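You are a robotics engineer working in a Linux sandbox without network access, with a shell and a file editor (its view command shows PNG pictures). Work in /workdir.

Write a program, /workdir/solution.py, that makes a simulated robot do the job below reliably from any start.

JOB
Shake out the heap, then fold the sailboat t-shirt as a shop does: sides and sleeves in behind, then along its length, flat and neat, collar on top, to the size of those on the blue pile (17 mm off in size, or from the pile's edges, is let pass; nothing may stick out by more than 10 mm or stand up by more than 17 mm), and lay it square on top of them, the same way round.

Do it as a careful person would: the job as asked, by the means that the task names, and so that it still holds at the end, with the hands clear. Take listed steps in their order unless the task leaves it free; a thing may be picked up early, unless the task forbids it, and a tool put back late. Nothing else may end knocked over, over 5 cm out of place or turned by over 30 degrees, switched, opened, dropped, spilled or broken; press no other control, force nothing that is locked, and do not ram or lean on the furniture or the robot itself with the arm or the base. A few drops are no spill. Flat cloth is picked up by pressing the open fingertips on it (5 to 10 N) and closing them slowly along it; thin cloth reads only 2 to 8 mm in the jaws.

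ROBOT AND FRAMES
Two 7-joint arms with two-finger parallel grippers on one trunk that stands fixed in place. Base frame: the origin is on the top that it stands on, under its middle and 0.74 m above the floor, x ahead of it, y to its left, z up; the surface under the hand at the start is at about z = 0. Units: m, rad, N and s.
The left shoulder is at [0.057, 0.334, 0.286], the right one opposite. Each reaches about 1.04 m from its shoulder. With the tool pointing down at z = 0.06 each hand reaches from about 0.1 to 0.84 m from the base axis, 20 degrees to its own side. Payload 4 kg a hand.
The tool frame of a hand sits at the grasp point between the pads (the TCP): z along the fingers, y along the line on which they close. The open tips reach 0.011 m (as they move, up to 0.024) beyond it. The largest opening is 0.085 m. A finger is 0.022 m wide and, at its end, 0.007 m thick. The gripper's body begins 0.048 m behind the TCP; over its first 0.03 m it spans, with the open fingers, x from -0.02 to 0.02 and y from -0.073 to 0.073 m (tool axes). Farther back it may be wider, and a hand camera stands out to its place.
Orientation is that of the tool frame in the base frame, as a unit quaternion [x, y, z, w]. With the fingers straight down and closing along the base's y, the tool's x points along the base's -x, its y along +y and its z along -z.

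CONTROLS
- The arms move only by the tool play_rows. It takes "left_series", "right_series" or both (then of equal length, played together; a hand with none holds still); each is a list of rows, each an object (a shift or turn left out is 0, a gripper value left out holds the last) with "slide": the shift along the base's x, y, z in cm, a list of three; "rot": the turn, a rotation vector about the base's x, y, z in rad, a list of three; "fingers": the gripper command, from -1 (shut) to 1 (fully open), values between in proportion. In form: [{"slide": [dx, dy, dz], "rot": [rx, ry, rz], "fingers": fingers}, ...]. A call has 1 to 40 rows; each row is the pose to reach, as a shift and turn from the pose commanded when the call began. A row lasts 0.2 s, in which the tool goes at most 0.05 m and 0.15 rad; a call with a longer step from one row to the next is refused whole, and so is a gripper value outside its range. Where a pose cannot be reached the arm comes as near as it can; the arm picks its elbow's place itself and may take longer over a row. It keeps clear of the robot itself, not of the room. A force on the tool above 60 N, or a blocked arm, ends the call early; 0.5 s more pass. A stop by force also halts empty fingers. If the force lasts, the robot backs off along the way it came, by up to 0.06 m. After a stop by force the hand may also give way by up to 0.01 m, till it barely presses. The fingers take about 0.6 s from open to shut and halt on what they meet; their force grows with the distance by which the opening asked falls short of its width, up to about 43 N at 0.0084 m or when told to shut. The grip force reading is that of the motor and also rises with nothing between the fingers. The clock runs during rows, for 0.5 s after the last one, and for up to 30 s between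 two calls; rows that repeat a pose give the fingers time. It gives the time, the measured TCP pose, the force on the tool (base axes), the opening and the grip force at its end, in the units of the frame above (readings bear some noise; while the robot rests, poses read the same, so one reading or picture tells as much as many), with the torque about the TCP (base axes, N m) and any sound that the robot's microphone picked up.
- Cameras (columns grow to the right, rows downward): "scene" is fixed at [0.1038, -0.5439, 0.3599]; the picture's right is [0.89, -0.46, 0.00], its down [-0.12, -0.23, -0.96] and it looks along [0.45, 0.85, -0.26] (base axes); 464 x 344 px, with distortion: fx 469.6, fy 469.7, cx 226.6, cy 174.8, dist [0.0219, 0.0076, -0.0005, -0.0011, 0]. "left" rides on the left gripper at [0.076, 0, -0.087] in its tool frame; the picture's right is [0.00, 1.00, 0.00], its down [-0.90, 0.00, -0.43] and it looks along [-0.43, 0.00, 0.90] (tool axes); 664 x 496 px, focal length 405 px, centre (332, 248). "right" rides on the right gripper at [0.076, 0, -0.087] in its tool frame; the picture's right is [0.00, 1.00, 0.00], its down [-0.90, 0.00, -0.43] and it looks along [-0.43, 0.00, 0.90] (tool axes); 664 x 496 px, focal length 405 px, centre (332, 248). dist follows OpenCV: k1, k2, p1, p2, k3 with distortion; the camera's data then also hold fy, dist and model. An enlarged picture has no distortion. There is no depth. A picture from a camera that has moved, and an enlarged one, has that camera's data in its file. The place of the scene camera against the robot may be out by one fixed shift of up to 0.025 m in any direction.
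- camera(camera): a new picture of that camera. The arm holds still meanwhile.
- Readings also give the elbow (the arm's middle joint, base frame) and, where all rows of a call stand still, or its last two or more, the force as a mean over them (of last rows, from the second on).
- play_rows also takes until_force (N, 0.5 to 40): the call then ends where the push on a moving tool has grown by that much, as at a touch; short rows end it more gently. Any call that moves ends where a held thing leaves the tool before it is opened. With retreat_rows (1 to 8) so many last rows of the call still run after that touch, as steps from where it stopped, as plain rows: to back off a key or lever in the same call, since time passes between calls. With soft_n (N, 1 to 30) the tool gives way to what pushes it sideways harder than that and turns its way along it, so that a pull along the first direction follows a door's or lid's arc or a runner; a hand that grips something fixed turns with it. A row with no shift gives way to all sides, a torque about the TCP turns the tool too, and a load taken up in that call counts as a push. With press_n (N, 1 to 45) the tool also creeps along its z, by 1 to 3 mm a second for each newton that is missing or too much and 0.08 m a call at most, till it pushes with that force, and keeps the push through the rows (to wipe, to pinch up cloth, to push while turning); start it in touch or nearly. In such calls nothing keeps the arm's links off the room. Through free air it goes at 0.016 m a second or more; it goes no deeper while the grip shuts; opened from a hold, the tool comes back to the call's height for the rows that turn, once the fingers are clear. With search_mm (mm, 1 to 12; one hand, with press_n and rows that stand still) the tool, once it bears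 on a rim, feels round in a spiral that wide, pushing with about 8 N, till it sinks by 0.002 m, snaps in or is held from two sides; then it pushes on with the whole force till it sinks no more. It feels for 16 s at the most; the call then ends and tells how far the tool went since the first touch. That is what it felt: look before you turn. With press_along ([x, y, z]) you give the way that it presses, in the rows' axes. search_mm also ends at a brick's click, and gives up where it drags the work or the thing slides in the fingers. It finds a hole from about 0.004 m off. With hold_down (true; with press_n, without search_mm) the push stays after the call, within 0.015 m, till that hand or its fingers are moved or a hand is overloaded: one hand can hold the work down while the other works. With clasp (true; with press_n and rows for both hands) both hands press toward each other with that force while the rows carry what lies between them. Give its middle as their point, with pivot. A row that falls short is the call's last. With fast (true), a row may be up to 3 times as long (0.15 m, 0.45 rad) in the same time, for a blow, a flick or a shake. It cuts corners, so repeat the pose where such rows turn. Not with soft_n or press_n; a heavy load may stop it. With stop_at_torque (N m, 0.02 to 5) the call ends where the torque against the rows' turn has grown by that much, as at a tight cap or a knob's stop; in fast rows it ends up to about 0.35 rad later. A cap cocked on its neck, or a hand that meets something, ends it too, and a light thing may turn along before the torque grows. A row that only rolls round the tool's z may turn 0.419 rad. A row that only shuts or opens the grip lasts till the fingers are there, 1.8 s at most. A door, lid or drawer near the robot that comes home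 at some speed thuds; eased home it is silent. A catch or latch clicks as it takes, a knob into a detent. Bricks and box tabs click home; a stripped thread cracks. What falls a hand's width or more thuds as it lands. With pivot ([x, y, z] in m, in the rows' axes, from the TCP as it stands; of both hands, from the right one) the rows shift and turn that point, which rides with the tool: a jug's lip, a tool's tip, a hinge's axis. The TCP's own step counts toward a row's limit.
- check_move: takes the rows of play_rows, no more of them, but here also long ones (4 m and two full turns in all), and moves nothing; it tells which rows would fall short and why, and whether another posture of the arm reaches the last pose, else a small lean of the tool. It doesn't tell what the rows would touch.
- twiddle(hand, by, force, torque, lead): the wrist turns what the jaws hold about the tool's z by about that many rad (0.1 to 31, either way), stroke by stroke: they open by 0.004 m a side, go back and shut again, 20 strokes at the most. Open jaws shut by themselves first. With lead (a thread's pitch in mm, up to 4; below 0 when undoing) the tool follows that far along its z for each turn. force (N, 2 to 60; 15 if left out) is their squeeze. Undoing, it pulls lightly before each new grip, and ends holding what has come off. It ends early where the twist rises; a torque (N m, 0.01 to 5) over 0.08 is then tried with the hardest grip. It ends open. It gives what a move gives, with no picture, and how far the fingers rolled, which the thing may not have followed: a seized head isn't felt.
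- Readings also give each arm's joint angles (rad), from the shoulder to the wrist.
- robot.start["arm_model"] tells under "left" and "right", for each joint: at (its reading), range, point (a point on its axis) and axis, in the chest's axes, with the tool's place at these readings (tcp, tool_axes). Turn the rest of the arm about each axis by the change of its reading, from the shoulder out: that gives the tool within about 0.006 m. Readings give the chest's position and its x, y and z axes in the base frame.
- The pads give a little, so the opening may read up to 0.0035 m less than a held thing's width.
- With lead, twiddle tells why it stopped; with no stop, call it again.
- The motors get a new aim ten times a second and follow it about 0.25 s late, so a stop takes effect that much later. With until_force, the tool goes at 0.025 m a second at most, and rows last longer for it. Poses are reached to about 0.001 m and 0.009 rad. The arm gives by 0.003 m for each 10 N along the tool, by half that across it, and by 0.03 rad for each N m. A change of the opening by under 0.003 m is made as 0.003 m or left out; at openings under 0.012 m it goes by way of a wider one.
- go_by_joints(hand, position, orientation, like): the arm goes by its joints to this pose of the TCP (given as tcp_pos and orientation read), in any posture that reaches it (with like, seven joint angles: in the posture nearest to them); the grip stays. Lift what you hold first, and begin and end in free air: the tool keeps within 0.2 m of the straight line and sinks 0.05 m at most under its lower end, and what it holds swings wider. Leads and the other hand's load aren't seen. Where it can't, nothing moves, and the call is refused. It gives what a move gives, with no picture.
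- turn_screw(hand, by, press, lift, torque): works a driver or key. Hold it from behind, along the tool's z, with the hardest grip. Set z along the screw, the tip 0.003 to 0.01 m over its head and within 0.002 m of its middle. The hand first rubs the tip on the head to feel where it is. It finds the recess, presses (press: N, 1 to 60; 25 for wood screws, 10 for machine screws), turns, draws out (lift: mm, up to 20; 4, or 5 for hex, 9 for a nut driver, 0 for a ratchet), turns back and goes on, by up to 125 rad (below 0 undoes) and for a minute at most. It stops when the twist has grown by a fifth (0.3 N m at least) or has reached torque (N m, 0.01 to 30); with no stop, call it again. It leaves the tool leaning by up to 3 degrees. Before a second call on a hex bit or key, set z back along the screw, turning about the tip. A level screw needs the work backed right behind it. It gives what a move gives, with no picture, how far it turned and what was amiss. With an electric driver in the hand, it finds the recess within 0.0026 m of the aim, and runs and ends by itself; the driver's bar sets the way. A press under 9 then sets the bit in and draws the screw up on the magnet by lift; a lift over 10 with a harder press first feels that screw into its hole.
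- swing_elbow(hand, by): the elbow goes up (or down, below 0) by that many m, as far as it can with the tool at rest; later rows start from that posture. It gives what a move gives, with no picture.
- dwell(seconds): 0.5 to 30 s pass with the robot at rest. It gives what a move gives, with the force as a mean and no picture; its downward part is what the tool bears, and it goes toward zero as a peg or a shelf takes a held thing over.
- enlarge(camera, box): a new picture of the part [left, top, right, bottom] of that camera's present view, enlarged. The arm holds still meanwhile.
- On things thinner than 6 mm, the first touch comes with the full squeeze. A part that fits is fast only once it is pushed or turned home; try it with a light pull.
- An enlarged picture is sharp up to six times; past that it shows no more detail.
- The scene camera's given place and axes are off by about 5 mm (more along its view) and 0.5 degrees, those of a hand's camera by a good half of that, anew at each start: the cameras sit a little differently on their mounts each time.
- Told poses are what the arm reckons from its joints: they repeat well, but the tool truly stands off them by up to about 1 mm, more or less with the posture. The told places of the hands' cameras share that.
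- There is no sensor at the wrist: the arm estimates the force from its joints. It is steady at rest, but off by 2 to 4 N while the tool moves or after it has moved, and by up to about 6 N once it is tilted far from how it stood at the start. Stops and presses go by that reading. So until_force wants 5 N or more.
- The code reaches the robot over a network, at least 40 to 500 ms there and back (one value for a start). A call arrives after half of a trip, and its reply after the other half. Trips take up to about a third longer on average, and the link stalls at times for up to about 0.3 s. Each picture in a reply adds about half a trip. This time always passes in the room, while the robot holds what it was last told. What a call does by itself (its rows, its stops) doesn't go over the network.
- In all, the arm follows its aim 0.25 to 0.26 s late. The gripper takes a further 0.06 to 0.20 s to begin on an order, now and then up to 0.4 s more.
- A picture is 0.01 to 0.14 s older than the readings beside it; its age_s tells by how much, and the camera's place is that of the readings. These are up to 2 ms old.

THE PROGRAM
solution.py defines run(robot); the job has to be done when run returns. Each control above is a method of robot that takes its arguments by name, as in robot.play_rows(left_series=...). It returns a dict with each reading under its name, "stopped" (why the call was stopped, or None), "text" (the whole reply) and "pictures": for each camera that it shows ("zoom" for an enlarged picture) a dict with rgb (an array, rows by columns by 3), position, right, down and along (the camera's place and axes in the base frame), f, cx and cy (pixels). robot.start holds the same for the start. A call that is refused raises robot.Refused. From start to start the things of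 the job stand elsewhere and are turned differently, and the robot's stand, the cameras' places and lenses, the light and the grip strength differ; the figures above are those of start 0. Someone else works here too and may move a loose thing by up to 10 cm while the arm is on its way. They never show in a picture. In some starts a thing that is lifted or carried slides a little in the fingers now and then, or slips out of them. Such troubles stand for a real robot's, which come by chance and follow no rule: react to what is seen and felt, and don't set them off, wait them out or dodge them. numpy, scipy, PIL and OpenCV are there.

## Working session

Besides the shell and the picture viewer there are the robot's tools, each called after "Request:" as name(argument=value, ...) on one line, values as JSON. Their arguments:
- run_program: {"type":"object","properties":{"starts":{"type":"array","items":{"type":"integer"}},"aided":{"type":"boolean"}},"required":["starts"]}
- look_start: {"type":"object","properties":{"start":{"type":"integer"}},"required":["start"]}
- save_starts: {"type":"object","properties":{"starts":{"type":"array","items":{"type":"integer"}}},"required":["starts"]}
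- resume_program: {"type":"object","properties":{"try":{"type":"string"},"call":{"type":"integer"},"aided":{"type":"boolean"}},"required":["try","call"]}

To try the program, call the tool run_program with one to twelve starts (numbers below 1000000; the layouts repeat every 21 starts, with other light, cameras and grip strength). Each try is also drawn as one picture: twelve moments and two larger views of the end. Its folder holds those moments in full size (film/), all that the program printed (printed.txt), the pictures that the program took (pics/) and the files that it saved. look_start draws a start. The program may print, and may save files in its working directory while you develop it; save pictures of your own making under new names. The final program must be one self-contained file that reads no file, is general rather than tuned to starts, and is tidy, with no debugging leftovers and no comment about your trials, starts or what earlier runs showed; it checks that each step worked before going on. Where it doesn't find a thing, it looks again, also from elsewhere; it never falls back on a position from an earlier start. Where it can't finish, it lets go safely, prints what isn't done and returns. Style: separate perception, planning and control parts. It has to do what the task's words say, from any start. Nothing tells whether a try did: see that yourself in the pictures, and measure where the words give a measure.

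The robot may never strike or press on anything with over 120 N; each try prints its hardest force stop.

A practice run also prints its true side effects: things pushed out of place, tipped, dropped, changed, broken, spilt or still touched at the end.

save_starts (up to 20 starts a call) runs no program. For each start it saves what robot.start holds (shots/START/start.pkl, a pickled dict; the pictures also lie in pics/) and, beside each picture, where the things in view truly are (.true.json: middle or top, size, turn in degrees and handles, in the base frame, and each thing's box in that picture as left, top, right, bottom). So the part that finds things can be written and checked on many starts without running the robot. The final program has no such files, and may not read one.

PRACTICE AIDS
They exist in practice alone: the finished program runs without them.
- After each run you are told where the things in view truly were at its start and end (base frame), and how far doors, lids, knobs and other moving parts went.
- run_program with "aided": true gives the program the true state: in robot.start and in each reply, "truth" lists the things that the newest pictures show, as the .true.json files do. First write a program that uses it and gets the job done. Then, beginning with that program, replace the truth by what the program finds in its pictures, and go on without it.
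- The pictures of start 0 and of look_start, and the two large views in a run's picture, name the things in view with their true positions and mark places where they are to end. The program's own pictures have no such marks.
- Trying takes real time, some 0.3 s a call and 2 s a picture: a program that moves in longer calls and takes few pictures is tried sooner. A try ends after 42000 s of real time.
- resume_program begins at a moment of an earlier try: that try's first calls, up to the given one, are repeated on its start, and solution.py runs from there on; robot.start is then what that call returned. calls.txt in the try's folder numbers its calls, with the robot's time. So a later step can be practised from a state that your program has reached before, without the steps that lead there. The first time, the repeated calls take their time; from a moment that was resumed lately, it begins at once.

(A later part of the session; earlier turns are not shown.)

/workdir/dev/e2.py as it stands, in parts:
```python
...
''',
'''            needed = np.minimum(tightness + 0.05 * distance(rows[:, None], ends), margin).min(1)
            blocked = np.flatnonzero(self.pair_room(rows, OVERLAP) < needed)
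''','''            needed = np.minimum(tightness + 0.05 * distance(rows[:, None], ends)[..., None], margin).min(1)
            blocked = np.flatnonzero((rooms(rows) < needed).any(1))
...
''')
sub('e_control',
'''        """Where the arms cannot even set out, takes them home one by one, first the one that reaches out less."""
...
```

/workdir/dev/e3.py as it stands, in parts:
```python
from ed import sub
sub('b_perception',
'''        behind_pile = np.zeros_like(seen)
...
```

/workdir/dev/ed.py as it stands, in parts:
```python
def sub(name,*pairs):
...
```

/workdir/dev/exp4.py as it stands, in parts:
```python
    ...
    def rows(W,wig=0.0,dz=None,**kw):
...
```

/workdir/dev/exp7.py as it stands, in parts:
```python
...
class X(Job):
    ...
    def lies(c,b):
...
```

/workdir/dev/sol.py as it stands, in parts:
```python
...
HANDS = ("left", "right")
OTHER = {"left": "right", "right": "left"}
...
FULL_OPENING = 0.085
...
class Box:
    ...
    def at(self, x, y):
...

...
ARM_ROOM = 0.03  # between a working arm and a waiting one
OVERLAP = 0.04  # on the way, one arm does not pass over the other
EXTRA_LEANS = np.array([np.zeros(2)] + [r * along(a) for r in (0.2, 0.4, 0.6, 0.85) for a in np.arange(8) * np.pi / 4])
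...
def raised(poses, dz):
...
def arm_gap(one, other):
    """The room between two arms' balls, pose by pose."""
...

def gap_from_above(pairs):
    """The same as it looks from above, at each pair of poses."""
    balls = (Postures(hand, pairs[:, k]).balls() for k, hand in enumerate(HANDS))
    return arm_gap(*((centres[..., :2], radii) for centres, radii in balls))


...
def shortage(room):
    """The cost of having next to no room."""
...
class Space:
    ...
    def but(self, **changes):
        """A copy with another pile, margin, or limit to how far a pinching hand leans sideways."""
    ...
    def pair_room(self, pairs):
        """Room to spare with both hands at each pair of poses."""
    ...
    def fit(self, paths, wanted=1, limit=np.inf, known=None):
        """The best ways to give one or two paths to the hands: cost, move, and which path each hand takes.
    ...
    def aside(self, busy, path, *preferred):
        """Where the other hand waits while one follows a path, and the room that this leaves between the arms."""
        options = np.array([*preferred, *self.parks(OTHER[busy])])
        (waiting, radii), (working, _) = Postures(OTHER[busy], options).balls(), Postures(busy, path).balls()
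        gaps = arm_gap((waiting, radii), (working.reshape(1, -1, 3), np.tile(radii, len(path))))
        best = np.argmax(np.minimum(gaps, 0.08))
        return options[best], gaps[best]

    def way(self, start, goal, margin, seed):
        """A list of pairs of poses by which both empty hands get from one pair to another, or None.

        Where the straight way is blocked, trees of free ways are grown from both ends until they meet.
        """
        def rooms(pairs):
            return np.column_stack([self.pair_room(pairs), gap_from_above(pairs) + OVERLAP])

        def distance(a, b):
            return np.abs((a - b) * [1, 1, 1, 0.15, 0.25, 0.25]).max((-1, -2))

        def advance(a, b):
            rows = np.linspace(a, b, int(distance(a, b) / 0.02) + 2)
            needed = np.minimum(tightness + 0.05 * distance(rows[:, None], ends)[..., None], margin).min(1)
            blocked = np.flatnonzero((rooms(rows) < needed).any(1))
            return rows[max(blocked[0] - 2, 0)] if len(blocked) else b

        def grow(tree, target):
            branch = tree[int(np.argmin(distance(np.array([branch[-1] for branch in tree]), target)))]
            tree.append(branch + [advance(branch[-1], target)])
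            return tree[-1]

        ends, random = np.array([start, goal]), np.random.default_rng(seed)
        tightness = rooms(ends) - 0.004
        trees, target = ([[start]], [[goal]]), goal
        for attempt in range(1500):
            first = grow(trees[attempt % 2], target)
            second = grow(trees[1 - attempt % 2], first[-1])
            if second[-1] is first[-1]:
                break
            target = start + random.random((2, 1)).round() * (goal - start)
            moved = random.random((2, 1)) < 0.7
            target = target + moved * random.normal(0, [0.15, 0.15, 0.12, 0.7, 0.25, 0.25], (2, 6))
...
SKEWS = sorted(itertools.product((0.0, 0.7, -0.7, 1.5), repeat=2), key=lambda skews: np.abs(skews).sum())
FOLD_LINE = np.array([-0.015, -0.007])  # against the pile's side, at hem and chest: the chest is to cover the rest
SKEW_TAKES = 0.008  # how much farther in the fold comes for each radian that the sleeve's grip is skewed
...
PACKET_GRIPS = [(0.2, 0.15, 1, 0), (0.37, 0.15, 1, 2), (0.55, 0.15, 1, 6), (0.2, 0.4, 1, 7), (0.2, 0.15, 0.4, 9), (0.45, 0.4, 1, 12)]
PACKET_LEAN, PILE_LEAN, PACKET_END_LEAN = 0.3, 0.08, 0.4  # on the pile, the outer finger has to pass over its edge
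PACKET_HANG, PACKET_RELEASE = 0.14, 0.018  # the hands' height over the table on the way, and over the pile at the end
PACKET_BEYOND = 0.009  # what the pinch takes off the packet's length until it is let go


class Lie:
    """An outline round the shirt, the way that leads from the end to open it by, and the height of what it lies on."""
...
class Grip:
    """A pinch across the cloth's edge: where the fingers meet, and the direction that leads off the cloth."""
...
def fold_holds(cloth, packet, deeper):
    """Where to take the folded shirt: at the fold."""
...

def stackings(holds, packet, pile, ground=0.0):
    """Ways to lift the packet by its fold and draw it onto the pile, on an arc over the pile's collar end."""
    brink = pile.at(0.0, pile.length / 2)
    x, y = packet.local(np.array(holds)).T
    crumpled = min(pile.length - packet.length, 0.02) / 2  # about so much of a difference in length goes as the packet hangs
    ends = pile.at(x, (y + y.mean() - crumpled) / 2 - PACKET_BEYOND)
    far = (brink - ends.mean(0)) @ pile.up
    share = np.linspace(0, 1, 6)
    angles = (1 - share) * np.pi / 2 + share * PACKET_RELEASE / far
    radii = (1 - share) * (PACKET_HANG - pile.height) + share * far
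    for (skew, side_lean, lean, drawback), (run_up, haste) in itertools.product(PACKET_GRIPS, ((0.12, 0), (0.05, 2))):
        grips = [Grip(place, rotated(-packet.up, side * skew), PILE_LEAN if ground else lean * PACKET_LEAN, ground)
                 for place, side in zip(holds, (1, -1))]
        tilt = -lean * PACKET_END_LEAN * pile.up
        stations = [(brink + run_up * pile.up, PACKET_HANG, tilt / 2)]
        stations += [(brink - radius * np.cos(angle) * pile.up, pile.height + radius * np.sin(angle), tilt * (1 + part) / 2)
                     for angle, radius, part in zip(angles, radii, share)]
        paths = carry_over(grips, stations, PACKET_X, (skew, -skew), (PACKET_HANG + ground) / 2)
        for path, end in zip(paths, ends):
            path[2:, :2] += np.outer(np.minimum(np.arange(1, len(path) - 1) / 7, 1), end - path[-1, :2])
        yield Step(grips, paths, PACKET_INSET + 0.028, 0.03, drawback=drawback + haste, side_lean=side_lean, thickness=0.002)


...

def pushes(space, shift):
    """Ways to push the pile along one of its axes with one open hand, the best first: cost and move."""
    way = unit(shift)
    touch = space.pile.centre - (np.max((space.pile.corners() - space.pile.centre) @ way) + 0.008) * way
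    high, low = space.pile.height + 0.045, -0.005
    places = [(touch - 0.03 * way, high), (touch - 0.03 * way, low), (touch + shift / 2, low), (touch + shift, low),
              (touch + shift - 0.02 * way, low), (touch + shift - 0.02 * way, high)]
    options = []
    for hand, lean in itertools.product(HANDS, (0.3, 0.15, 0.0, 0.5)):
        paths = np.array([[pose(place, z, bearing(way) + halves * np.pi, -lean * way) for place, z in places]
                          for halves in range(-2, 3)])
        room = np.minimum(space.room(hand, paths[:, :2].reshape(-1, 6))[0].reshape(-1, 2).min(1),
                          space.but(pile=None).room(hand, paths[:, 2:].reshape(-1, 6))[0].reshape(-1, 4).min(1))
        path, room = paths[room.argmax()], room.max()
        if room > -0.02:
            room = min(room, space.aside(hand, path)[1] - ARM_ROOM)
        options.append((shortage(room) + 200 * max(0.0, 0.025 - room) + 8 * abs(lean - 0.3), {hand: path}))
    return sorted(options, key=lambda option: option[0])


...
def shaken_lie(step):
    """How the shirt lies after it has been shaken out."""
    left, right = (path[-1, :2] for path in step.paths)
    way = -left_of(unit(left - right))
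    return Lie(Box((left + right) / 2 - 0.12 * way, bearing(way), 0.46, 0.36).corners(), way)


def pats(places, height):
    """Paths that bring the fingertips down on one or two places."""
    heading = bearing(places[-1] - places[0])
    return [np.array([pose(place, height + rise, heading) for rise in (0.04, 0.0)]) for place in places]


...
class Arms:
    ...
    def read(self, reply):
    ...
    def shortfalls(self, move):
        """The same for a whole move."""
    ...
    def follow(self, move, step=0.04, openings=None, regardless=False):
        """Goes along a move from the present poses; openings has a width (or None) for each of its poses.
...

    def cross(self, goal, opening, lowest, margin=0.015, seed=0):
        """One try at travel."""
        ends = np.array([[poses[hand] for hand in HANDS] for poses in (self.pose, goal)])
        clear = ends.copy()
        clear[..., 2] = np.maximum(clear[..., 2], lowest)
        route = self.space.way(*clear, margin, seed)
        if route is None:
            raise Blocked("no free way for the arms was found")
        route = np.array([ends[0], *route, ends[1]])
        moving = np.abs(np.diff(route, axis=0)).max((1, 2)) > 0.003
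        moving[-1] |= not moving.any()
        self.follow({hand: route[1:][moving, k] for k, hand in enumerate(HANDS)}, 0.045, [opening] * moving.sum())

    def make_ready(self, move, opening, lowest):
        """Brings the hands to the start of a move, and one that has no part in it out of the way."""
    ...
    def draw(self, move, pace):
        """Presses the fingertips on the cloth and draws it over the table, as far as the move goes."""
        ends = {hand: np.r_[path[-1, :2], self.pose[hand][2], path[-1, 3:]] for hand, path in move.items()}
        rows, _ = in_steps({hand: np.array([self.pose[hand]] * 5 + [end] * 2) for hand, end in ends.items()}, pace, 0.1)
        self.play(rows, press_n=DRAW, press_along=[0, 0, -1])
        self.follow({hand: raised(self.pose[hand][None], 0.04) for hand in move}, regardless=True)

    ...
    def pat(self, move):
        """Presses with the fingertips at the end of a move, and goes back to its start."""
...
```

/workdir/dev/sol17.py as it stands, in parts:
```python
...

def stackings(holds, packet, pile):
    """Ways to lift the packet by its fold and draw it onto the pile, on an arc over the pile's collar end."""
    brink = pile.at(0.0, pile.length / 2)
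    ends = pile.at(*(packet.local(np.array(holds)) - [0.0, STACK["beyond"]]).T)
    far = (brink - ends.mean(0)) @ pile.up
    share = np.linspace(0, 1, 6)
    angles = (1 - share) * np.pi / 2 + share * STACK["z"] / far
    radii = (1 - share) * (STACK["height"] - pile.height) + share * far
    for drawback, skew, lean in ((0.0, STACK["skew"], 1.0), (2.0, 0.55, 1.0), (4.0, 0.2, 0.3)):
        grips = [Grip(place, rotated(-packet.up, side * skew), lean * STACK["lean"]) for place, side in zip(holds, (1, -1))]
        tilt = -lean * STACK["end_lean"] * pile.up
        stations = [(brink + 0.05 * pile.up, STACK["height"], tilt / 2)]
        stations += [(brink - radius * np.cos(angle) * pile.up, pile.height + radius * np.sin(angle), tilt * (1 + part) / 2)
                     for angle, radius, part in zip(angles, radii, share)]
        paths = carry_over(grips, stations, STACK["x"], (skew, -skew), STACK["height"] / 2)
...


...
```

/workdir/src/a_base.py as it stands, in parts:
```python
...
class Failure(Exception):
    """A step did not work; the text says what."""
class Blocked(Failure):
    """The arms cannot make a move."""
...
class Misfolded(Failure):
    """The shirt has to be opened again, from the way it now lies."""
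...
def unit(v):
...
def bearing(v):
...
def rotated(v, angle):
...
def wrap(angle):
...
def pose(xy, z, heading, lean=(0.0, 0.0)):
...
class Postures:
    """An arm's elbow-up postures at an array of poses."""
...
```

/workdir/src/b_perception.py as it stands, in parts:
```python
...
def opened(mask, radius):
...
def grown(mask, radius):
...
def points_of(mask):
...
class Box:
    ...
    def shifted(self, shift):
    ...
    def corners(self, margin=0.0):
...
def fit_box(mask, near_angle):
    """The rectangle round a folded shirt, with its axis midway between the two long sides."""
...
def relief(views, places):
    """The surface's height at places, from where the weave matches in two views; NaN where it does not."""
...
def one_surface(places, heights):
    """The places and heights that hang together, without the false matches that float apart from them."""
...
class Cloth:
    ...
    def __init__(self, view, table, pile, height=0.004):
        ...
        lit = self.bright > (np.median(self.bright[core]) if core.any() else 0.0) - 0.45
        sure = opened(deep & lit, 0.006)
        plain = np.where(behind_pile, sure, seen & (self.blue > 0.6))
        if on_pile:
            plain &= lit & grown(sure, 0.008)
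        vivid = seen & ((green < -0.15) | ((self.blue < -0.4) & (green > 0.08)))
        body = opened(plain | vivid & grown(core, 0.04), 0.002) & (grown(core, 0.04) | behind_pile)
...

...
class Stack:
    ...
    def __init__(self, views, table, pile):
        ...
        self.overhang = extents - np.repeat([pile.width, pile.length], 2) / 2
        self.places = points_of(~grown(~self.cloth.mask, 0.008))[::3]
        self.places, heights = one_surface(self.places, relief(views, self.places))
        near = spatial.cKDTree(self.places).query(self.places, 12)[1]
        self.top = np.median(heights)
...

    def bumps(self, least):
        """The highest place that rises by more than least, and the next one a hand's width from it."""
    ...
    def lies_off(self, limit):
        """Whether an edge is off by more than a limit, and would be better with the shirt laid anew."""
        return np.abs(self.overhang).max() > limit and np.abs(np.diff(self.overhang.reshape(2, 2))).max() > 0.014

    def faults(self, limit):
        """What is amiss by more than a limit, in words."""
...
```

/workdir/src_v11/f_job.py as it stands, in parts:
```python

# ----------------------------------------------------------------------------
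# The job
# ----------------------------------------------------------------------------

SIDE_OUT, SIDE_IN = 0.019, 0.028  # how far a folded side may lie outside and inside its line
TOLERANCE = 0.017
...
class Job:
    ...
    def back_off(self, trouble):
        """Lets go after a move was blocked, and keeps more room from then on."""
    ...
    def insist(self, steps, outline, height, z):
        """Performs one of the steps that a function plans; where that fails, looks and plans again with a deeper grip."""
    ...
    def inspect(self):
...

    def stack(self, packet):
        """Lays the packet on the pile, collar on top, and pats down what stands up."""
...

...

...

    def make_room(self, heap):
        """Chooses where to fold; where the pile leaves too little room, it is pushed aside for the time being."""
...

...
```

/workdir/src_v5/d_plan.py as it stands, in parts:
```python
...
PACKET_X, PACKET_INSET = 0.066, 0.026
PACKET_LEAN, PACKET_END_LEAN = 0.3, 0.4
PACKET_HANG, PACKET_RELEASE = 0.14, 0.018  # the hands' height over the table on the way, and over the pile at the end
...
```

View /workdir/view/a.png

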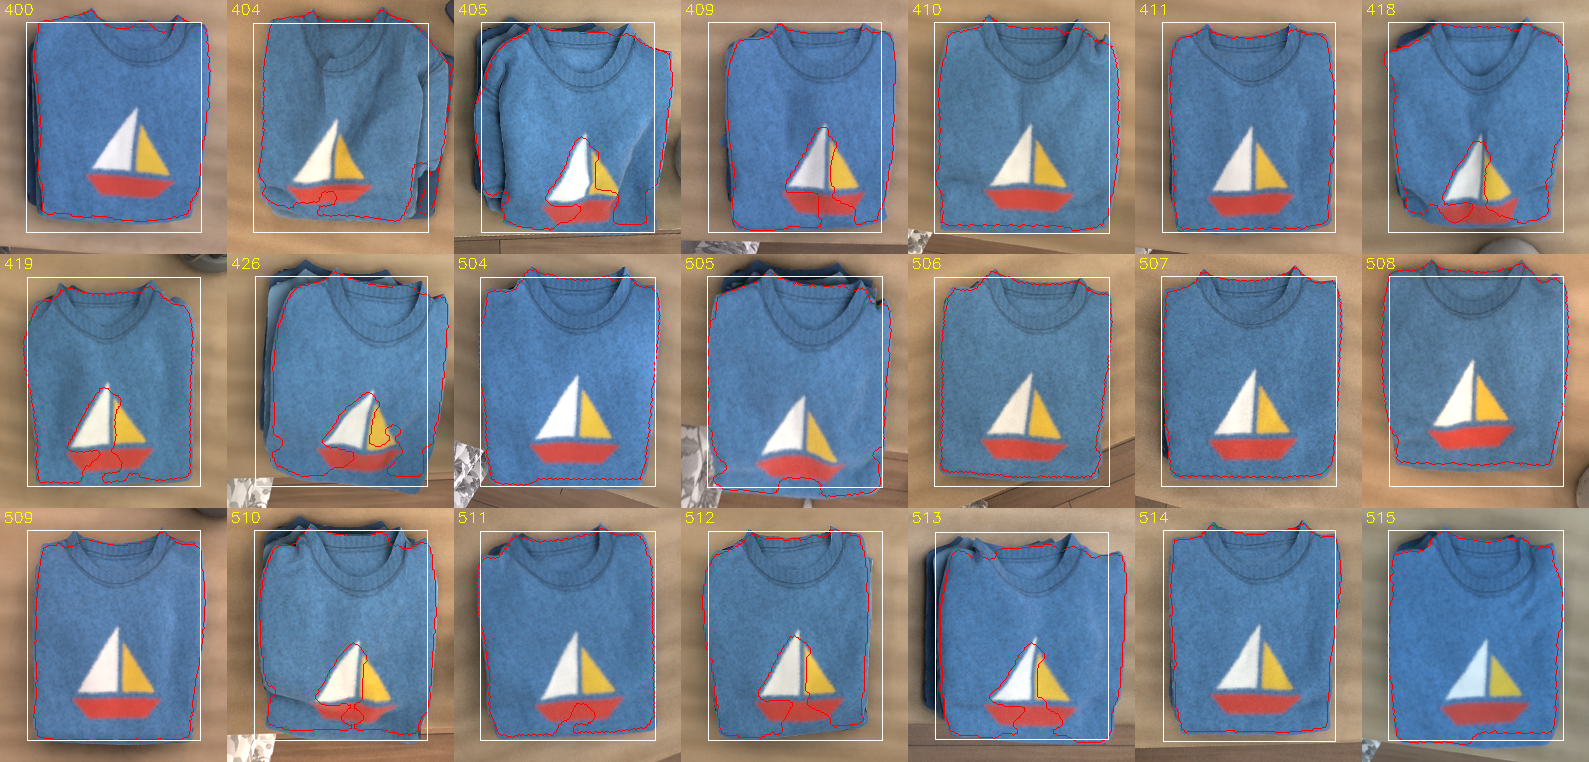

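```bash
cd /workdir/dev; cat > e4.py <<'E'
from ed import sub
sub('b_perception',
'''        sure = opened(deep & lit, 0.006)
        plain = np.where(behind_pile, sure, seen & (self.blue > 0.6))
        if on_pile:
            plain &= lit & grown(sure, 0.008)
''','''        bluish = seen & (self.blue > 0.6)
        enclosed = grown(ndimage.binary_fill_holes(bluish) & ~bluish, 0.004) & on_pile
        sure = opened(deep & lit | enclosed, 0.006)
        plain = np.where(behind_pile, sure, bluish)
        if on_pile:
            plain = sure | plain & lit & grown(sure, 0.008)
''',
'''        self.places = points_of(~grown(~self.cloth.mask, 0.008))[::3]
        self.places, heights = one_surface(self.places, relief(views, self.places))
''','''        self.offset = (self.overhang[::2] - self.overhang[1::2]) / 2
        self.skew = wrap(fit_box(self.cloth.mask, pile.angle).angle - pile.angle)
        places = points_of(~grown(~self.cloth.mask, 0.008))[::3]
        self.places, heights = one_surface(places, relief(views, places))
''',
'''        """Whether an edge is off by more than a limit, and would be better with the shirt laid anew."""
        return np.abs(self.overhang).max() > limit and np.abs(np.diff(self.overhang.reshape(2, 2))).max() > 0.014
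''','''        """Whether an edge is off by more than a limit, and would be better with the shirt moved."""
        return np.abs(self.overhang).max() > limit and (np.linalg.norm(self.offset) > 0.005 or abs(self.skew) > 0.06)
''')
sub('c_space',
'''        (waiting, radii), (working, _) = Postures(OTHER[busy], options).balls(), Postures(busy, path).balls()
        gaps = arm_gap((waiting, radii), (working.reshape(1, -1, 3), np.tile(radii, len(path))))
        best = np.argmax(np.minimum(gaps, 0.08))
''','''        waiting, (centres, radii) = Postures(OTHER[busy], options).balls(), Postures(busy, path).balls()
        working = centres.reshape(1, -1, 3), np.tile(radii, len(path))
        gaps = arm_gap(waiting, working)
        best = np.argmax(np.minimum(gaps, 0.08) + 0.1 * np.minimum(gap_from_above(waiting, working), 0.0))
''',
'''def gap_from_above(pairs):
    """The same as it looks from above, at each pair of poses."""
    balls = (Postures(hand, pairs[:, k]).balls() for k, hand in enumerate(HANDS))
    return arm_gap(*((centres[..., :2], radii) for centres, radii in balls))
''','''def gap_from_above(*arms):
    """The same as it looks from above."""
    return arm_gap(*((centres[..., :2], radii) for centres, radii in arms))
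''',
'''    def way(self, start, goal, margin, seed):
        """A list of pairs of poses by which both empty hands get from one pair to another, or None.

        Where the straight way is blocked, trees of free ways are grown from both ends until they meet.
        """
        def rooms(pairs):
            return np.column_stack([self.pair_room(pairs), gap_from_above(pairs) + OVERLAP])
''','''    def way(self, start, goal, margin, seed, apart):
        """A list of pairs of poses by which both empty hands get from one pair to another, or None.

        Where the straight way is blocked, trees of free ways are grown from both ends until they meet.
        With apart, neither arm passes over the other, unless it does so at an end.
        """
        def overlap(pairs):
            return gap_from_above(*(Postures(hand, pairs[:, k]).balls() for k, hand in enumerate(HANDS))) < -OVERLAP
''',
'''            needed = np.minimum(tightness + 0.05 * distance(rows[:, None], ends)[..., None], margin).min(1)
            blocked = np.flatnonzero((rooms(rows) < needed).any(1))
''','''            needed = np.minimum(tightness + 0.05 * distance(rows[:, None], ends), margin).min(1)
            blocked = np.flatnonzero((self.pair_room(rows) < needed) | (apart and overlap(rows)))
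''',
'''        tightness = rooms(ends) - 0.004
''','''        tightness, apart = self.pair_room(ends) - 0.004, apart and not overlap(ends).any()
''',
'OVERLAP = 0.04  # on the way, one arm does not pass over the other','OVERLAP = 0.04  # seen from above; with more, one arm passes over the other')
sub('e_control',
'self.space.way(*clear, margin, seed)','self.space.way(*clear, margin, attempt, apart=attempt < 3)',
'margin=0.015, seed=0):','margin=0.015, attempt=0):',
'np.array([self.pose[hand]] * 5 + [end] * 2)','np.array([self.pose[hand]] * 7 + [end] * 2)')
sub('d_plan',
'FOLD_LINE = np.array([-0.015, -0.007])','FOLD_LINE = np.array([-0.015, -0.0095])',
'PACKET_LEAN, PILE_LEAN, PACKET_END_LEAN = 0.3, 0.08, 0.4  # on the pile, the outer finger has to pass over its edge','PACKET_LEAN, PACKET_END_LEAN = 0.3, 0.4',
'''PACKET_BEYOND = 0.009  # what the pinch takes off the packet's length until it is let go
''','''PACKET_BEYOND = 0.009  # what the pinch takes off the packet's length until it is let go
NUDGE_AHEAD, NUDGE_SLACK = 0.058, 0.009  # where the fingers press, from the packet's middle; how far they go before it follows
''',
'def stackings(holds, packet, pile, ground=0.0):','def stackings(holds, packet, pile):',
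'''        grips = [Grip(place, rotated(-packet.up, side * skew), PILE_LEAN if ground else lean * PACKET_LEAN, ground)
                 for place, side in zip(holds, (1, -1))]
''','''        grips = [Grip(place, rotated(-packet.up, side * skew), lean * PACKET_LEAN) for place, side in zip(holds, (1, -1))]
''',
'(PACKET_HANG + ground) / 2)','PACKET_HANG / 2)',
'''def pushes(space, shift):
    """Ways to push the pile along one of its axes with one open hand, the best first: cost and move."""
    way = unit(shift)
    touch = space.pile.centre - (np.max((space.pile.corners() - space.pile.centre) @ way) + 0.008) * way
    high, low = space.pile.height + 0.045, -0.005
    places = [(touch - 0.03 * way, high), (touch - 0.03 * way, low), (touch + shift / 2, low), (touch + shift, low),
              (touch + shift - 0.02 * way, low), (touch + shift - 0.02 * way, high)]
    options = []
    for hand, lean in itertools.product(HANDS, (0.3, 0.15, 0.0, 0.5)):
        paths = np.array([[pose(place, z, bearing(way) + halves * np.pi, -lean * way) for place, z in places]
                          for halves in range(-2, 3)])
        room = np.minimum(space.room(hand, paths[:, :2].reshape(-1, 6))[0].reshape(-1, 2).min(1),
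                          space.but(pile=None).room(hand, paths[:, 2:].reshape(-1, 6))[0].reshape(-1, 4).min(1))
        path, room = paths[room.argmax()], room.max()
        if room > -0.02:
            room = min(room, space.aside(hand, path)[1] - ARM_ROOM)
        options.append((shortage(room) + 200 * max(0.0, 0.025 - room) + 8 * abs(lean - 0.3), {hand: path}))
    return sorted(options, key=lambda option: option[0])
''','''def pushes(space, shift):
    """Strokes that push the pile along one of its axes."""
    way = unit(shift)
    touch = space.pile.centre - (np.max((space.pile.corners() - space.pile.centre) @ way) + 0.008) * way
    high, low = space.pile.height + 0.045, -0.005
    places = [(touch - 0.03 * way, high), (touch - 0.03 * way, low), (touch + shift / 2, low), (touch + shift, low),
              (touch + shift - 0.02 * way, low), (touch + shift - 0.02 * way, high)]
    return strokes(space, way, np.array([pose(place, z, bearing(way)) for place, z in places]), (0.3, 0.15, 0.0, 0.5))
''',
'''

# ----------------------------------------------------------------------------
# Planning: where on the table to work
''','''

def strokes(space, way, path, leans):
    """Ways for one open hand, leant back from a way, to follow a path, the best first: cost and move.

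    After its second pose the path may touch the pile.
    """
    options = []
    for hand, lean in itertools.product(HANDS, leans):
        paths = np.array([path + np.r_[0, 0, 0, halves * np.pi, -lean * way] for halves in range(-2, 3)])
        room = np.minimum(space.room(hand, paths[:, :2].reshape(-1, 6))[0].reshape(len(paths), -1).min(1),
                          space.but(pile=None).room(hand, paths[:, 2:].reshape(-1, 6))[0].reshape(len(paths), -1).min(1))
        best, room = paths[room.argmax()], room.max()
        if room > -0.02:
            room = min(room, space.aside(hand, best)[1] - ARM_ROOM)
        options.append((shortage(room) + 200 * max(0.0, 0.025 - room) + 8 * abs(lean - leans[0]), {hand: best}))
    return sorted(options, key=lambda option: option[0])


def nudges(space, stack):
    """Strokes that draw the shirt square on the pile, with the fingertips pressed on the part that is to lead."""
    pile, middle = space.pile, space.pile.at(*stack.offset)
    way = unit(pile.centre - middle)
    start = pose(middle + NUDGE_AHEAD * way, pile.height + 0.003, bearing(way))
    distance = min(np.linalg.norm(stack.offset), 0.026) + NUDGE_SLACK
    end = start + np.r_[distance * way, 0.0, np.clip(-2 * stack.skew, -0.2, 0.2), 0.0, 0.0]
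    path = np.array([raised(start, 0.06), start, end, raised(end, 0.04)])
    return [option for option in strokes(space, way, path, (0.0, 0.15, -0.15, 0.3, -0.3, 0.5)) if option[0] < 20]


def pats(places, height):
    """Paths that bring the fingertips down on one or two places."""
    heading = bearing(places[-1] - places[0])
    return [np.array([pose(place, height + rise, heading) for rise in (0.04, 0.0)]) for place in places]


# ----------------------------------------------------------------------------
# Planning: where on the table to work
''',
'''corners(), way)


def pats(places, height):
    """Paths that bring the fingertips down on one or two places."""
    heading = bearing(places[-1] - places[0])
    return [np.array([pose(place, height + rise, heading) for rise in (0.04, 0.0)]) for place in places]
''','''corners(), way)
''')
s=open('/workdir/src/f_job.py').read()
a=s.index('    def stack(self, packet):'); b=s.index('    def make_room')
s=s[:a]+'''    def begin_stroke(self, options):
        """Brings a hand to the start of the best of the strokes that it can make, and gives that move."""
        for _, move in options[:5]:
            with contextlib.suppress(Blocked):
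                self.arms.make_ready(move, FULL_OPENING, max(self.lowest, self.space.pile.height + 0.05))
                if not self.arms.shortfalls(move).any():
                    return move
        raise Blocked("the arms cannot get at the pile")

    def nudge(self, stack):
        """Draws the shirt nearer to the middle of the pile."""
        move = self.begin_stroke(nudges(self.space, stack))
        self.arms.follow({hand: path[1:2] for hand, path in move.items()}, 0.02)
        self.arms.draw({hand: path[1:3] for hand, path in move.items()}, 0.008)

    def pat_down(self, places, top):
        move = self.space.fit(pats(places, top + 0.005))[0][1]
        self.arms.make_ready(move, 0.02, self.lowest)
        self.arms.pat(move)

    def neaten(self):
        """Draws the shirt square on the pile and pats down what stands up; gives how it then lies."""
        stack = self.inspect()
        for limit in (0.009, 0.011, 0.013, 0.015):
            if stack.lies_off(limit) and stack.cloth.face_up:
                with contextlib.suppress(Blocked):
                    self.nudge(stack)
                stack = self.inspect()
        for least in (0.008, 0.011):
            if stack.bumps(least):
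                with contextlib.suppress(Blocked):
                    self.pat_down(stack.bumps(least), stack.top)
                stack = self.inspect()
        return stack

    def stack(self, packet):
        """Lays the packet on the pile, collar on top."""
        def steps(deeper):
            box = fit_box(self.cloth.mask, packet.angle)
            return stackings(fold_holds(self.cloth, box, deeper), box, pile)

        pile = self.space.pile
        self.lowest = pile.height + 0.08
        self.insist(steps, packet.corners(0.045), 0.34, 0.016)
        self.stacked = True
        stack = self.neaten()
        text = "the shirt is on the pile, but " + " and ".join(stack.faults(TOLERANCE))
        if stack.faults(TOLERANCE + 0.003):
            raise Misfolded(text, Lie(pile.corners(0.05), -pile.up, pile.height + 0.005))
        if stack.faults(TOLERANCE):
            raise Failure(text)

    def push_pile(self, goal):
        """Pushes the pile towards a place, along the one of its axes that leads nearest to it."""
        pile = self.space.pile
        shift = max((axis * (axis @ (goal - pile.centre)) for axis in (self.home.right, self.home.up)), key=np.linalg.norm)
        move = self.begin_stroke(pushes(self.space, shift))
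        try:
            self.arms.follow({hand: path[1:] for hand, path in move.items()}, 0.02, regardless=True)
        except Blocked as trouble:
            self.back_off(trouble)
        self.space.pile = pile.shifted(shift)

'''+s[b:]
open('/workdir/src/f_job.py','w').write(s)
E
python e4.py && python build.py; ./py t49.py | cut -c1-70
```

```text
400 h33 [ 10.  -9.  16. -10.] size [194. 237.] rise 7 |
404 h34 [ 28.  -5.  13. -12.] size [215. 232.] rise 13 |
405 h36 [20.  7. -4. -2.] size [218. 225.] rise 10 |
409 h44 [ 15. -21.  -1.  -2.] size [185. 228.] rise 14 |
410 h39 [12. -3.  7. -0.] size [202. 238.] rise 10 |
411 h41 [-0. -9. -4. -2.] size [182. 225.] rise 8 |
418 h40 [ 8.  3. -0. -7.] size [203. 224.] rise 9 |
419 h49 [-8.  4. -9. -4.] size [187. 218.] rise 12 |
426 h34 [ 24. -17.   4.  -8.] size [196. 227.] rise 11 |
504 h40 [ 7.  2.  9. -0.] size [201. 239.] rise 8 | [-2.  6. 10. -2.] 
505 h38 [10. -0.  3. 11.] size [203. 246.] rise 12 | [-5. 12. -6. 19.]
506 h45 [ 2. -6.  6. -9.] size [188. 227.] rise 14 | [ 0. -5.  0. -7.]
507 h33 [ 6.  0. 10. -8.] size [199. 232.] rise 14 | [4. 1. 5. 1.] siz
508 h39 [  7.   8.  17. -23.] size [206. 226.] rise 11 | [23. -5. -5. 
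509 h41 [ 6. -8. -0.  0.] size [189. 230.] rise 11 | [-2.  1.  7. -5.]
510 h36 [10. -6.  3. -6.] size [195. 229.] rise 12 | [6. 3. 8. 1.] siz
511 h40 [-1.  4.  4. -3.] size [196. 231.] rise 14 | [-14.  16. -22.  
512 h39 [-14.   5.  -1.  -2.] size [182. 227.] rise 12 | [  0. -11.   
513 h34 [ 20.  -6. -16.   4.] size [204. 216.] rise 10 | [ 20.   0. -1
514 h33 [  7.  -9.   6. -10.] size [188. 228.] rise 10 |
515 h34 [ 1. -0. -0.  5.] size [193. 236.] rise 9 | [ 3. -1. -7. 15.] 
```

View /workdir/view/a.png

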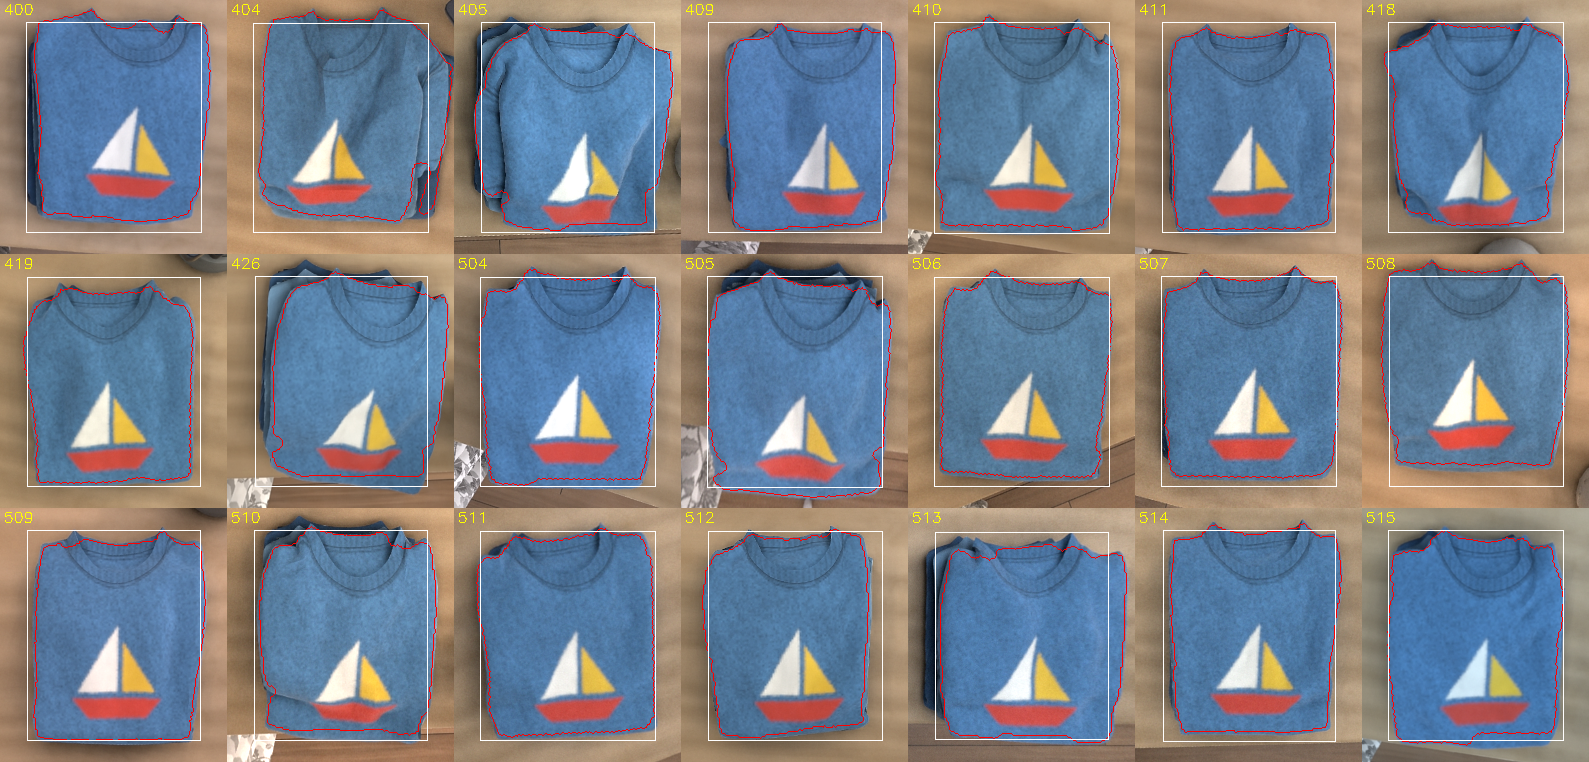

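```bash
cd /workdir; ls; ls dev | head -100; cat dev/variants.py; cat dev/exp12.py; cat solution.py; wc -l src/*.py
```

```text
dev
keep
pics
runs
shots
solution.py
src
src_v1
src_v10
src_v11
src_v2
src_v3
src_v4
src_v5
src_v6
src_v7
src_v8
src_v9
start0
view
__pycache__
build.py
e1.py
e2.py
e3.py
e4.py
ed.py
exp1.py
exp10.py
exp11.py
exp12.py
exp2.py
exp3.py
exp4.py
exp5.py
exp6.py
exp7.py
exp8.py
exp9.py
fk.py
frame.py
layout.py
lib0.py
logger.py
mock.py
pinches.py
py
rows.py
runview.py
sheet.py
sol.py
sol17.py
sol17b.py
stackview.py
stereo.py
sum.sh
t1.py
t10.py
t11.py
t12.py
t13.py
t14.py
t15.py
t16.py
t17.py
t18.py
t19.py
t2.py
t20.py
t21.py
t22.py
t23.py
t24.py
t25.py
t26.py
t27.py
t28.py
t3.py
t30.py
t31.py
t32.py
t33.py
t34.py
t35.py
t36.py
t37.py
t38.py
t39.py
t4.py
t40.py
t41.py
t42.py
t43.py
t44.py
t45.py
t46.py
t47.py
t48.py
t49.py
t5.py
t6.py
t7.py
t8.py
t9.py
tables.py
top.py
topv.py
util.py
v1.py
v10.py
v11.py
v12.py
v13.py
v14.py
v15.py
v16.py
v17.py
v18.py
v19.py
v2.py
import numpy as np,re,itertools,contextlib
class Enough(Exception): pass
A=[('firm','x'),('shove','x'),('firm','y'),('shove','y')]
B=[('light','x'),('shove','x'),('light','y'),('shove','y')]
C=[('shove','x'),('firm','x'),('shove','y'),('firm','y')]
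D=[('shove','x'),('light','x'),('firm','turn'),('firm','x')]
V={504:dict(ops=A),505:dict(ops=C),506:dict(ops=B),507:dict(ops=D),508:dict(ops=C),509:dict(ops=C),
   510:dict(ops=C),511:dict(ops=A),512:dict(ops=B),513:dict(ops=D),514:dict(ops=A),515:dict(ops=B)}
def patch(sol,X,v):
    from sol import unit,pose,bearing,HANDS,shortage,ARM_ROOM,Blocked,tip_drop,fit_box,wrap,FULL_OPENING,raised,left_of
    sol.FOLD_TRIES=1
    def strokes(space,places,way,best):
        options=[]
        for hand,lean in itertools.product(HANDS,(0,0.15,0.3,0.5,-0.15,-0.3)):
            paths=np.array([[pose(p,z,bearing(way)+h*np.pi+t,-lean*way) for p,z,t in places] for h in range(-2,3)])
            room=space.but(pile=None).room(hand,paths.reshape(-1,6))[0].reshape(5,-1).min(1)
            path,room=paths[room.argmax()],room.max()
            if room>-0.02: room=min(room,space.aside(hand,path)[1]-ARM_ROOM)
            options.append((shortage(room)+200*max(0.0,0.025-room)+8*abs(lean-best),lean,{hand:path}))
        return sorted(options,key=lambda o:o[0])
    def ready(job,options):
        for cost,lean,move in options[:3]:
            if cost>25: break
            with contextlib.suppress(Blocked):
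                job.arms.make_ready(move,FULL_OPENING,job.lowest)
                if not job.arms.shortfalls(move).any(): print('STROKE',round(cost,1),lean,list(move)); return move
        print('NOSTROKE',round(options[0][0],1))
    def act(job,st,kind,axis):
        pile=job.space.pile; o=st.overhang; off=np.array([o[0]-o[1],o[2]-o[3]])/2; k=int(axis=='y'); drop=tip_drop(FULL_OPENING)
        turn=0.0; amount=-np.sign(off[k])*max(abs(off[k]),0.016)
        if axis=='turn': turn=0.15; amount=np.sign(amount)*0.002
        way=np.sign(amount)*(pile.up if k else pile.right); half=(pile.length if k else pile.width)/2
        lead,trail=(o[2*k],o[2*k+1]) if amount>0 else (o[2*k+1],o[2*k]); high=pile.height+0.06; shift=abs(amount)*way
        mid=pile.centre+off[1-k]*(pile.right if k else pile.up)
        print('OP',kind,axis,round(amount,4),'angle',round(wrap(fit_box(st.cloth.mask,pile.angle).angle-pile.angle),3))
        if kind=='shove':
            p=mid-(half+trail+0.011)*way; z=pile.height+0.002-drop; e=p+shift+0.004*way
            move=ready(job,strokes(job.space,[(p-0.012*way,high,0),(p-0.012*way,z,0),(e,z,0),(e-0.02*way,z+0.003,0),(e-0.02*way,high,0)],way,0.0))
            if move:
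                job.arms.follow({h:q[1:2] for h,q in move.items()},0.03); job.arms.follow({h:q[2:3] for h,q in move.items()},0.008); job.arms.follow({h:q[3:] for h,q in move.items()},0.03)
        else:
            p=mid+(0 if turn else half+lead-(0.055 if k and amount>0 else 0.035))*way; z=pile.height+(0.014 if kind=='firm' else 0.017)-drop
            move=ready(job,strokes(job.space,[(p,high,0),(p,z,0),(p+shift,z,turn),(p+shift,high,turn)],way,0.0))
            if move:
                job.arms.follow({h:q[1:2] for h,q in move.items()},0.02)
                if kind=='firm': job.arms.draw({h:q[1:3] for h,q in move.items()},0.008)
                else: job.arms.follow({h:q[2:3] for h,q in move.items()},0.008); job.arms.follow({h:q[3:] for h,q in move.items()},0.03)
        return move
    ins=X.inspect
    def inspect(job):
        st=ins(job)
        for kind,axis in v.get('ops',()):
            try: done=act(job,st,kind,axis)
            except Blocked as e: print('OPFAIL',e); job.arms.let_go(); done=True
            if done: st=ins(job)
        raise Enough
    X.inspect=inspect
from xp import *
import sol
class X(Job):
    def see(s,*a,**k):
        o=Job.see(s,*a,**k); c=o[0]; print('SEEN',s.r.n,c.whole,round(c.area,4),c.face_up); return o
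    def find_pile(s,*a):
        Job.find_pile(s,*a); p=s.space.pile
        print('PILE',s.r.n,p.centre,round(p.angle,3),*np.round([p.width,p.length,p.height],4))
        if not os.path.exists('table.pkl') and s.mock is None: pickle.dump((s.table,s.arms.wood),open('table.pkl','wb'))
    def approach(s,steps):
        o=Job.approach(s,steps); st,move,grips,_=o
        print('PLAN',s.r.n,round(st.drawback,1),{h:(p[0],p[-2],round(np.abs(p[:,4:]).max(),2)) for h,p in move.items()}); return o
    def has_moved(s,grips):
        o=Job.has_moved(s,grips)
        if o: print('MOVED')
        return o
    def perform(s,steps):
        o=Job.perform(s,steps); print('DID',bool(o),s.r.n,time.strftime('%X')); return o
    def open_out(s,lie):
        print('OPEN',lie.way,lie.ground); return Job.open_out(s,lie)
    def spread(s,o):
        print('SITE',s.site.centre,s.site.angle); b=Job.spread(s,o); print('BODY',s.site.local(b.centre),wrap(b.angle-s.site.angle),b.width,b.length); s.body=b; return b
    def slide(s,b,side):
        o=Job.slide(s,b,side); print('SLID',side,b.local(o.centre),round(o.angle-b.angle,3),s.cloth.reaches(o,side,np.linspace(-0.19,0.15,7))); s.body=o; return o
    def fold_sides(s,b):
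        o=Job.fold_sides(s,b); b=s.body; print('STRIP',b.local(o.centre),wrap(o.angle-b.angle),o.width,o.length,[s.cloth.reaches(b,q,np.linspace(-0.19,0.15,7)) for q in(1,-1)]); return o
    def fold_length(s,st):
        try: return Job.fold_length(s,st)
        finally:
            o=fit_box(s.cloth.mask,st.angle); print('PACKET',st.local(o.centre),wrap(o.angle-st.angle),o.width,o.length)
    def make_room(s,heap):
        t=time.time(); Job.make_room(s,heap); print('ROOM',len(s.way_back),s.home.local(s.space.pile.centre),'heap',len(heap),round(time.time()-t))
    def push_pile(s,goal):
        print('PUSH',s.r.n,s.home.local(s.space.pile.centre),s.home.local(goal)); Job.push_pile(s,goal)
    def find_stack(s):
        Job.find_stack(s); print('FOUND',s.r.n,s.home.local(s.space.pile.centre),round(wrap(s.space.pile.angle-s.home.angle),3))
    def inspect(s):
        o=Job.inspect(s); print('STACK',s.r.n,o.overhang,round(o.top,3),round(o.rise.max(),3),o.faults(0.017)); s.r.camera(camera='scene'); return o
def spy(name,show):
    f=getattr(sol,name)
    def g(*a): o=f(*a); show(o,*a); return o
    setattr(sol,name,g)
def run(robot,mock=None):
    if mock is None: sys.stdout=open('log.txt','w',buffering=1)
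    n=mock if mock is not None else int(os.getcwd().split('start')[-1])
    import variants; v=variants.V.get(n,{}); print('V',n,v,time.strftime('%X'))
    r=logger.Logged(robot); r._shirt={}
    for k,x in v.items():
        if k.isupper(): assert hasattr(sol,k); setattr(sol,k,x)
    X.r=r; X.v=v; X.mock=mock; sol.Job=X
    spy('lies_flat',lambda o,c,b:print('FLAT',o,round(b.width,3),round(b.length,3),np.array([c.edge(b.at(x,0.0),b.up)-b.length/2 for x in(-0.11,0.11)]),[c.reaches(b,q,(0.0,0.06,0.12)) for q in(1,-1)]))
    spy('tucks',lambda o,c,tip,e,out:print('TUCK',tip,e))
    spy('second_fold_line',lambda o,*a:print('LINE',o))
    spy('slide_distance',lambda o,*a:print('SLIDE',o))
    spy('side_edge',lambda o,c,b,side,h:print('EDGE',side,round(o[0],3),round(o[2],3),c.reaches(b,side,np.linspace(-0.19,0.15,7))))
    hold=Arms.pinch
    grip=lambda a,hs:' '.join(f"{a.jaws(h)*1000:.1f}/{a.reply[h+'_gripper_force']:.0f}" for h in hs)
    def pinch(a,g,*o): ok=hold(a,g,*o); print('JAWS',grip(a,g)); return ok
    Arms.pinch=pinch
    rel=Arms.release
    def release(a,*x): print('HELD',grip(a,HANDS)); rel(a,*x)
    Arms.release=release
    variants.patch(sol,X,v)
    try: sol.run(r)
    except variants.Enough: print('ENOUGH')
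    print('done',time.strftime('%X'))
import sys,traceback; sys.path[:0]=['/workdir/dev']
import exp12
def run(robot):
    try: exp12.run(robot)
    except Exception: print(traceback.format_exc(),flush=True)
   149 src/a_base.py
   451 src/b_perception.py
   295 src/c_space.py
   465 src/d_plan.py
   330 src/e_control.py
   374 src/f_job.py
  2064 total
```

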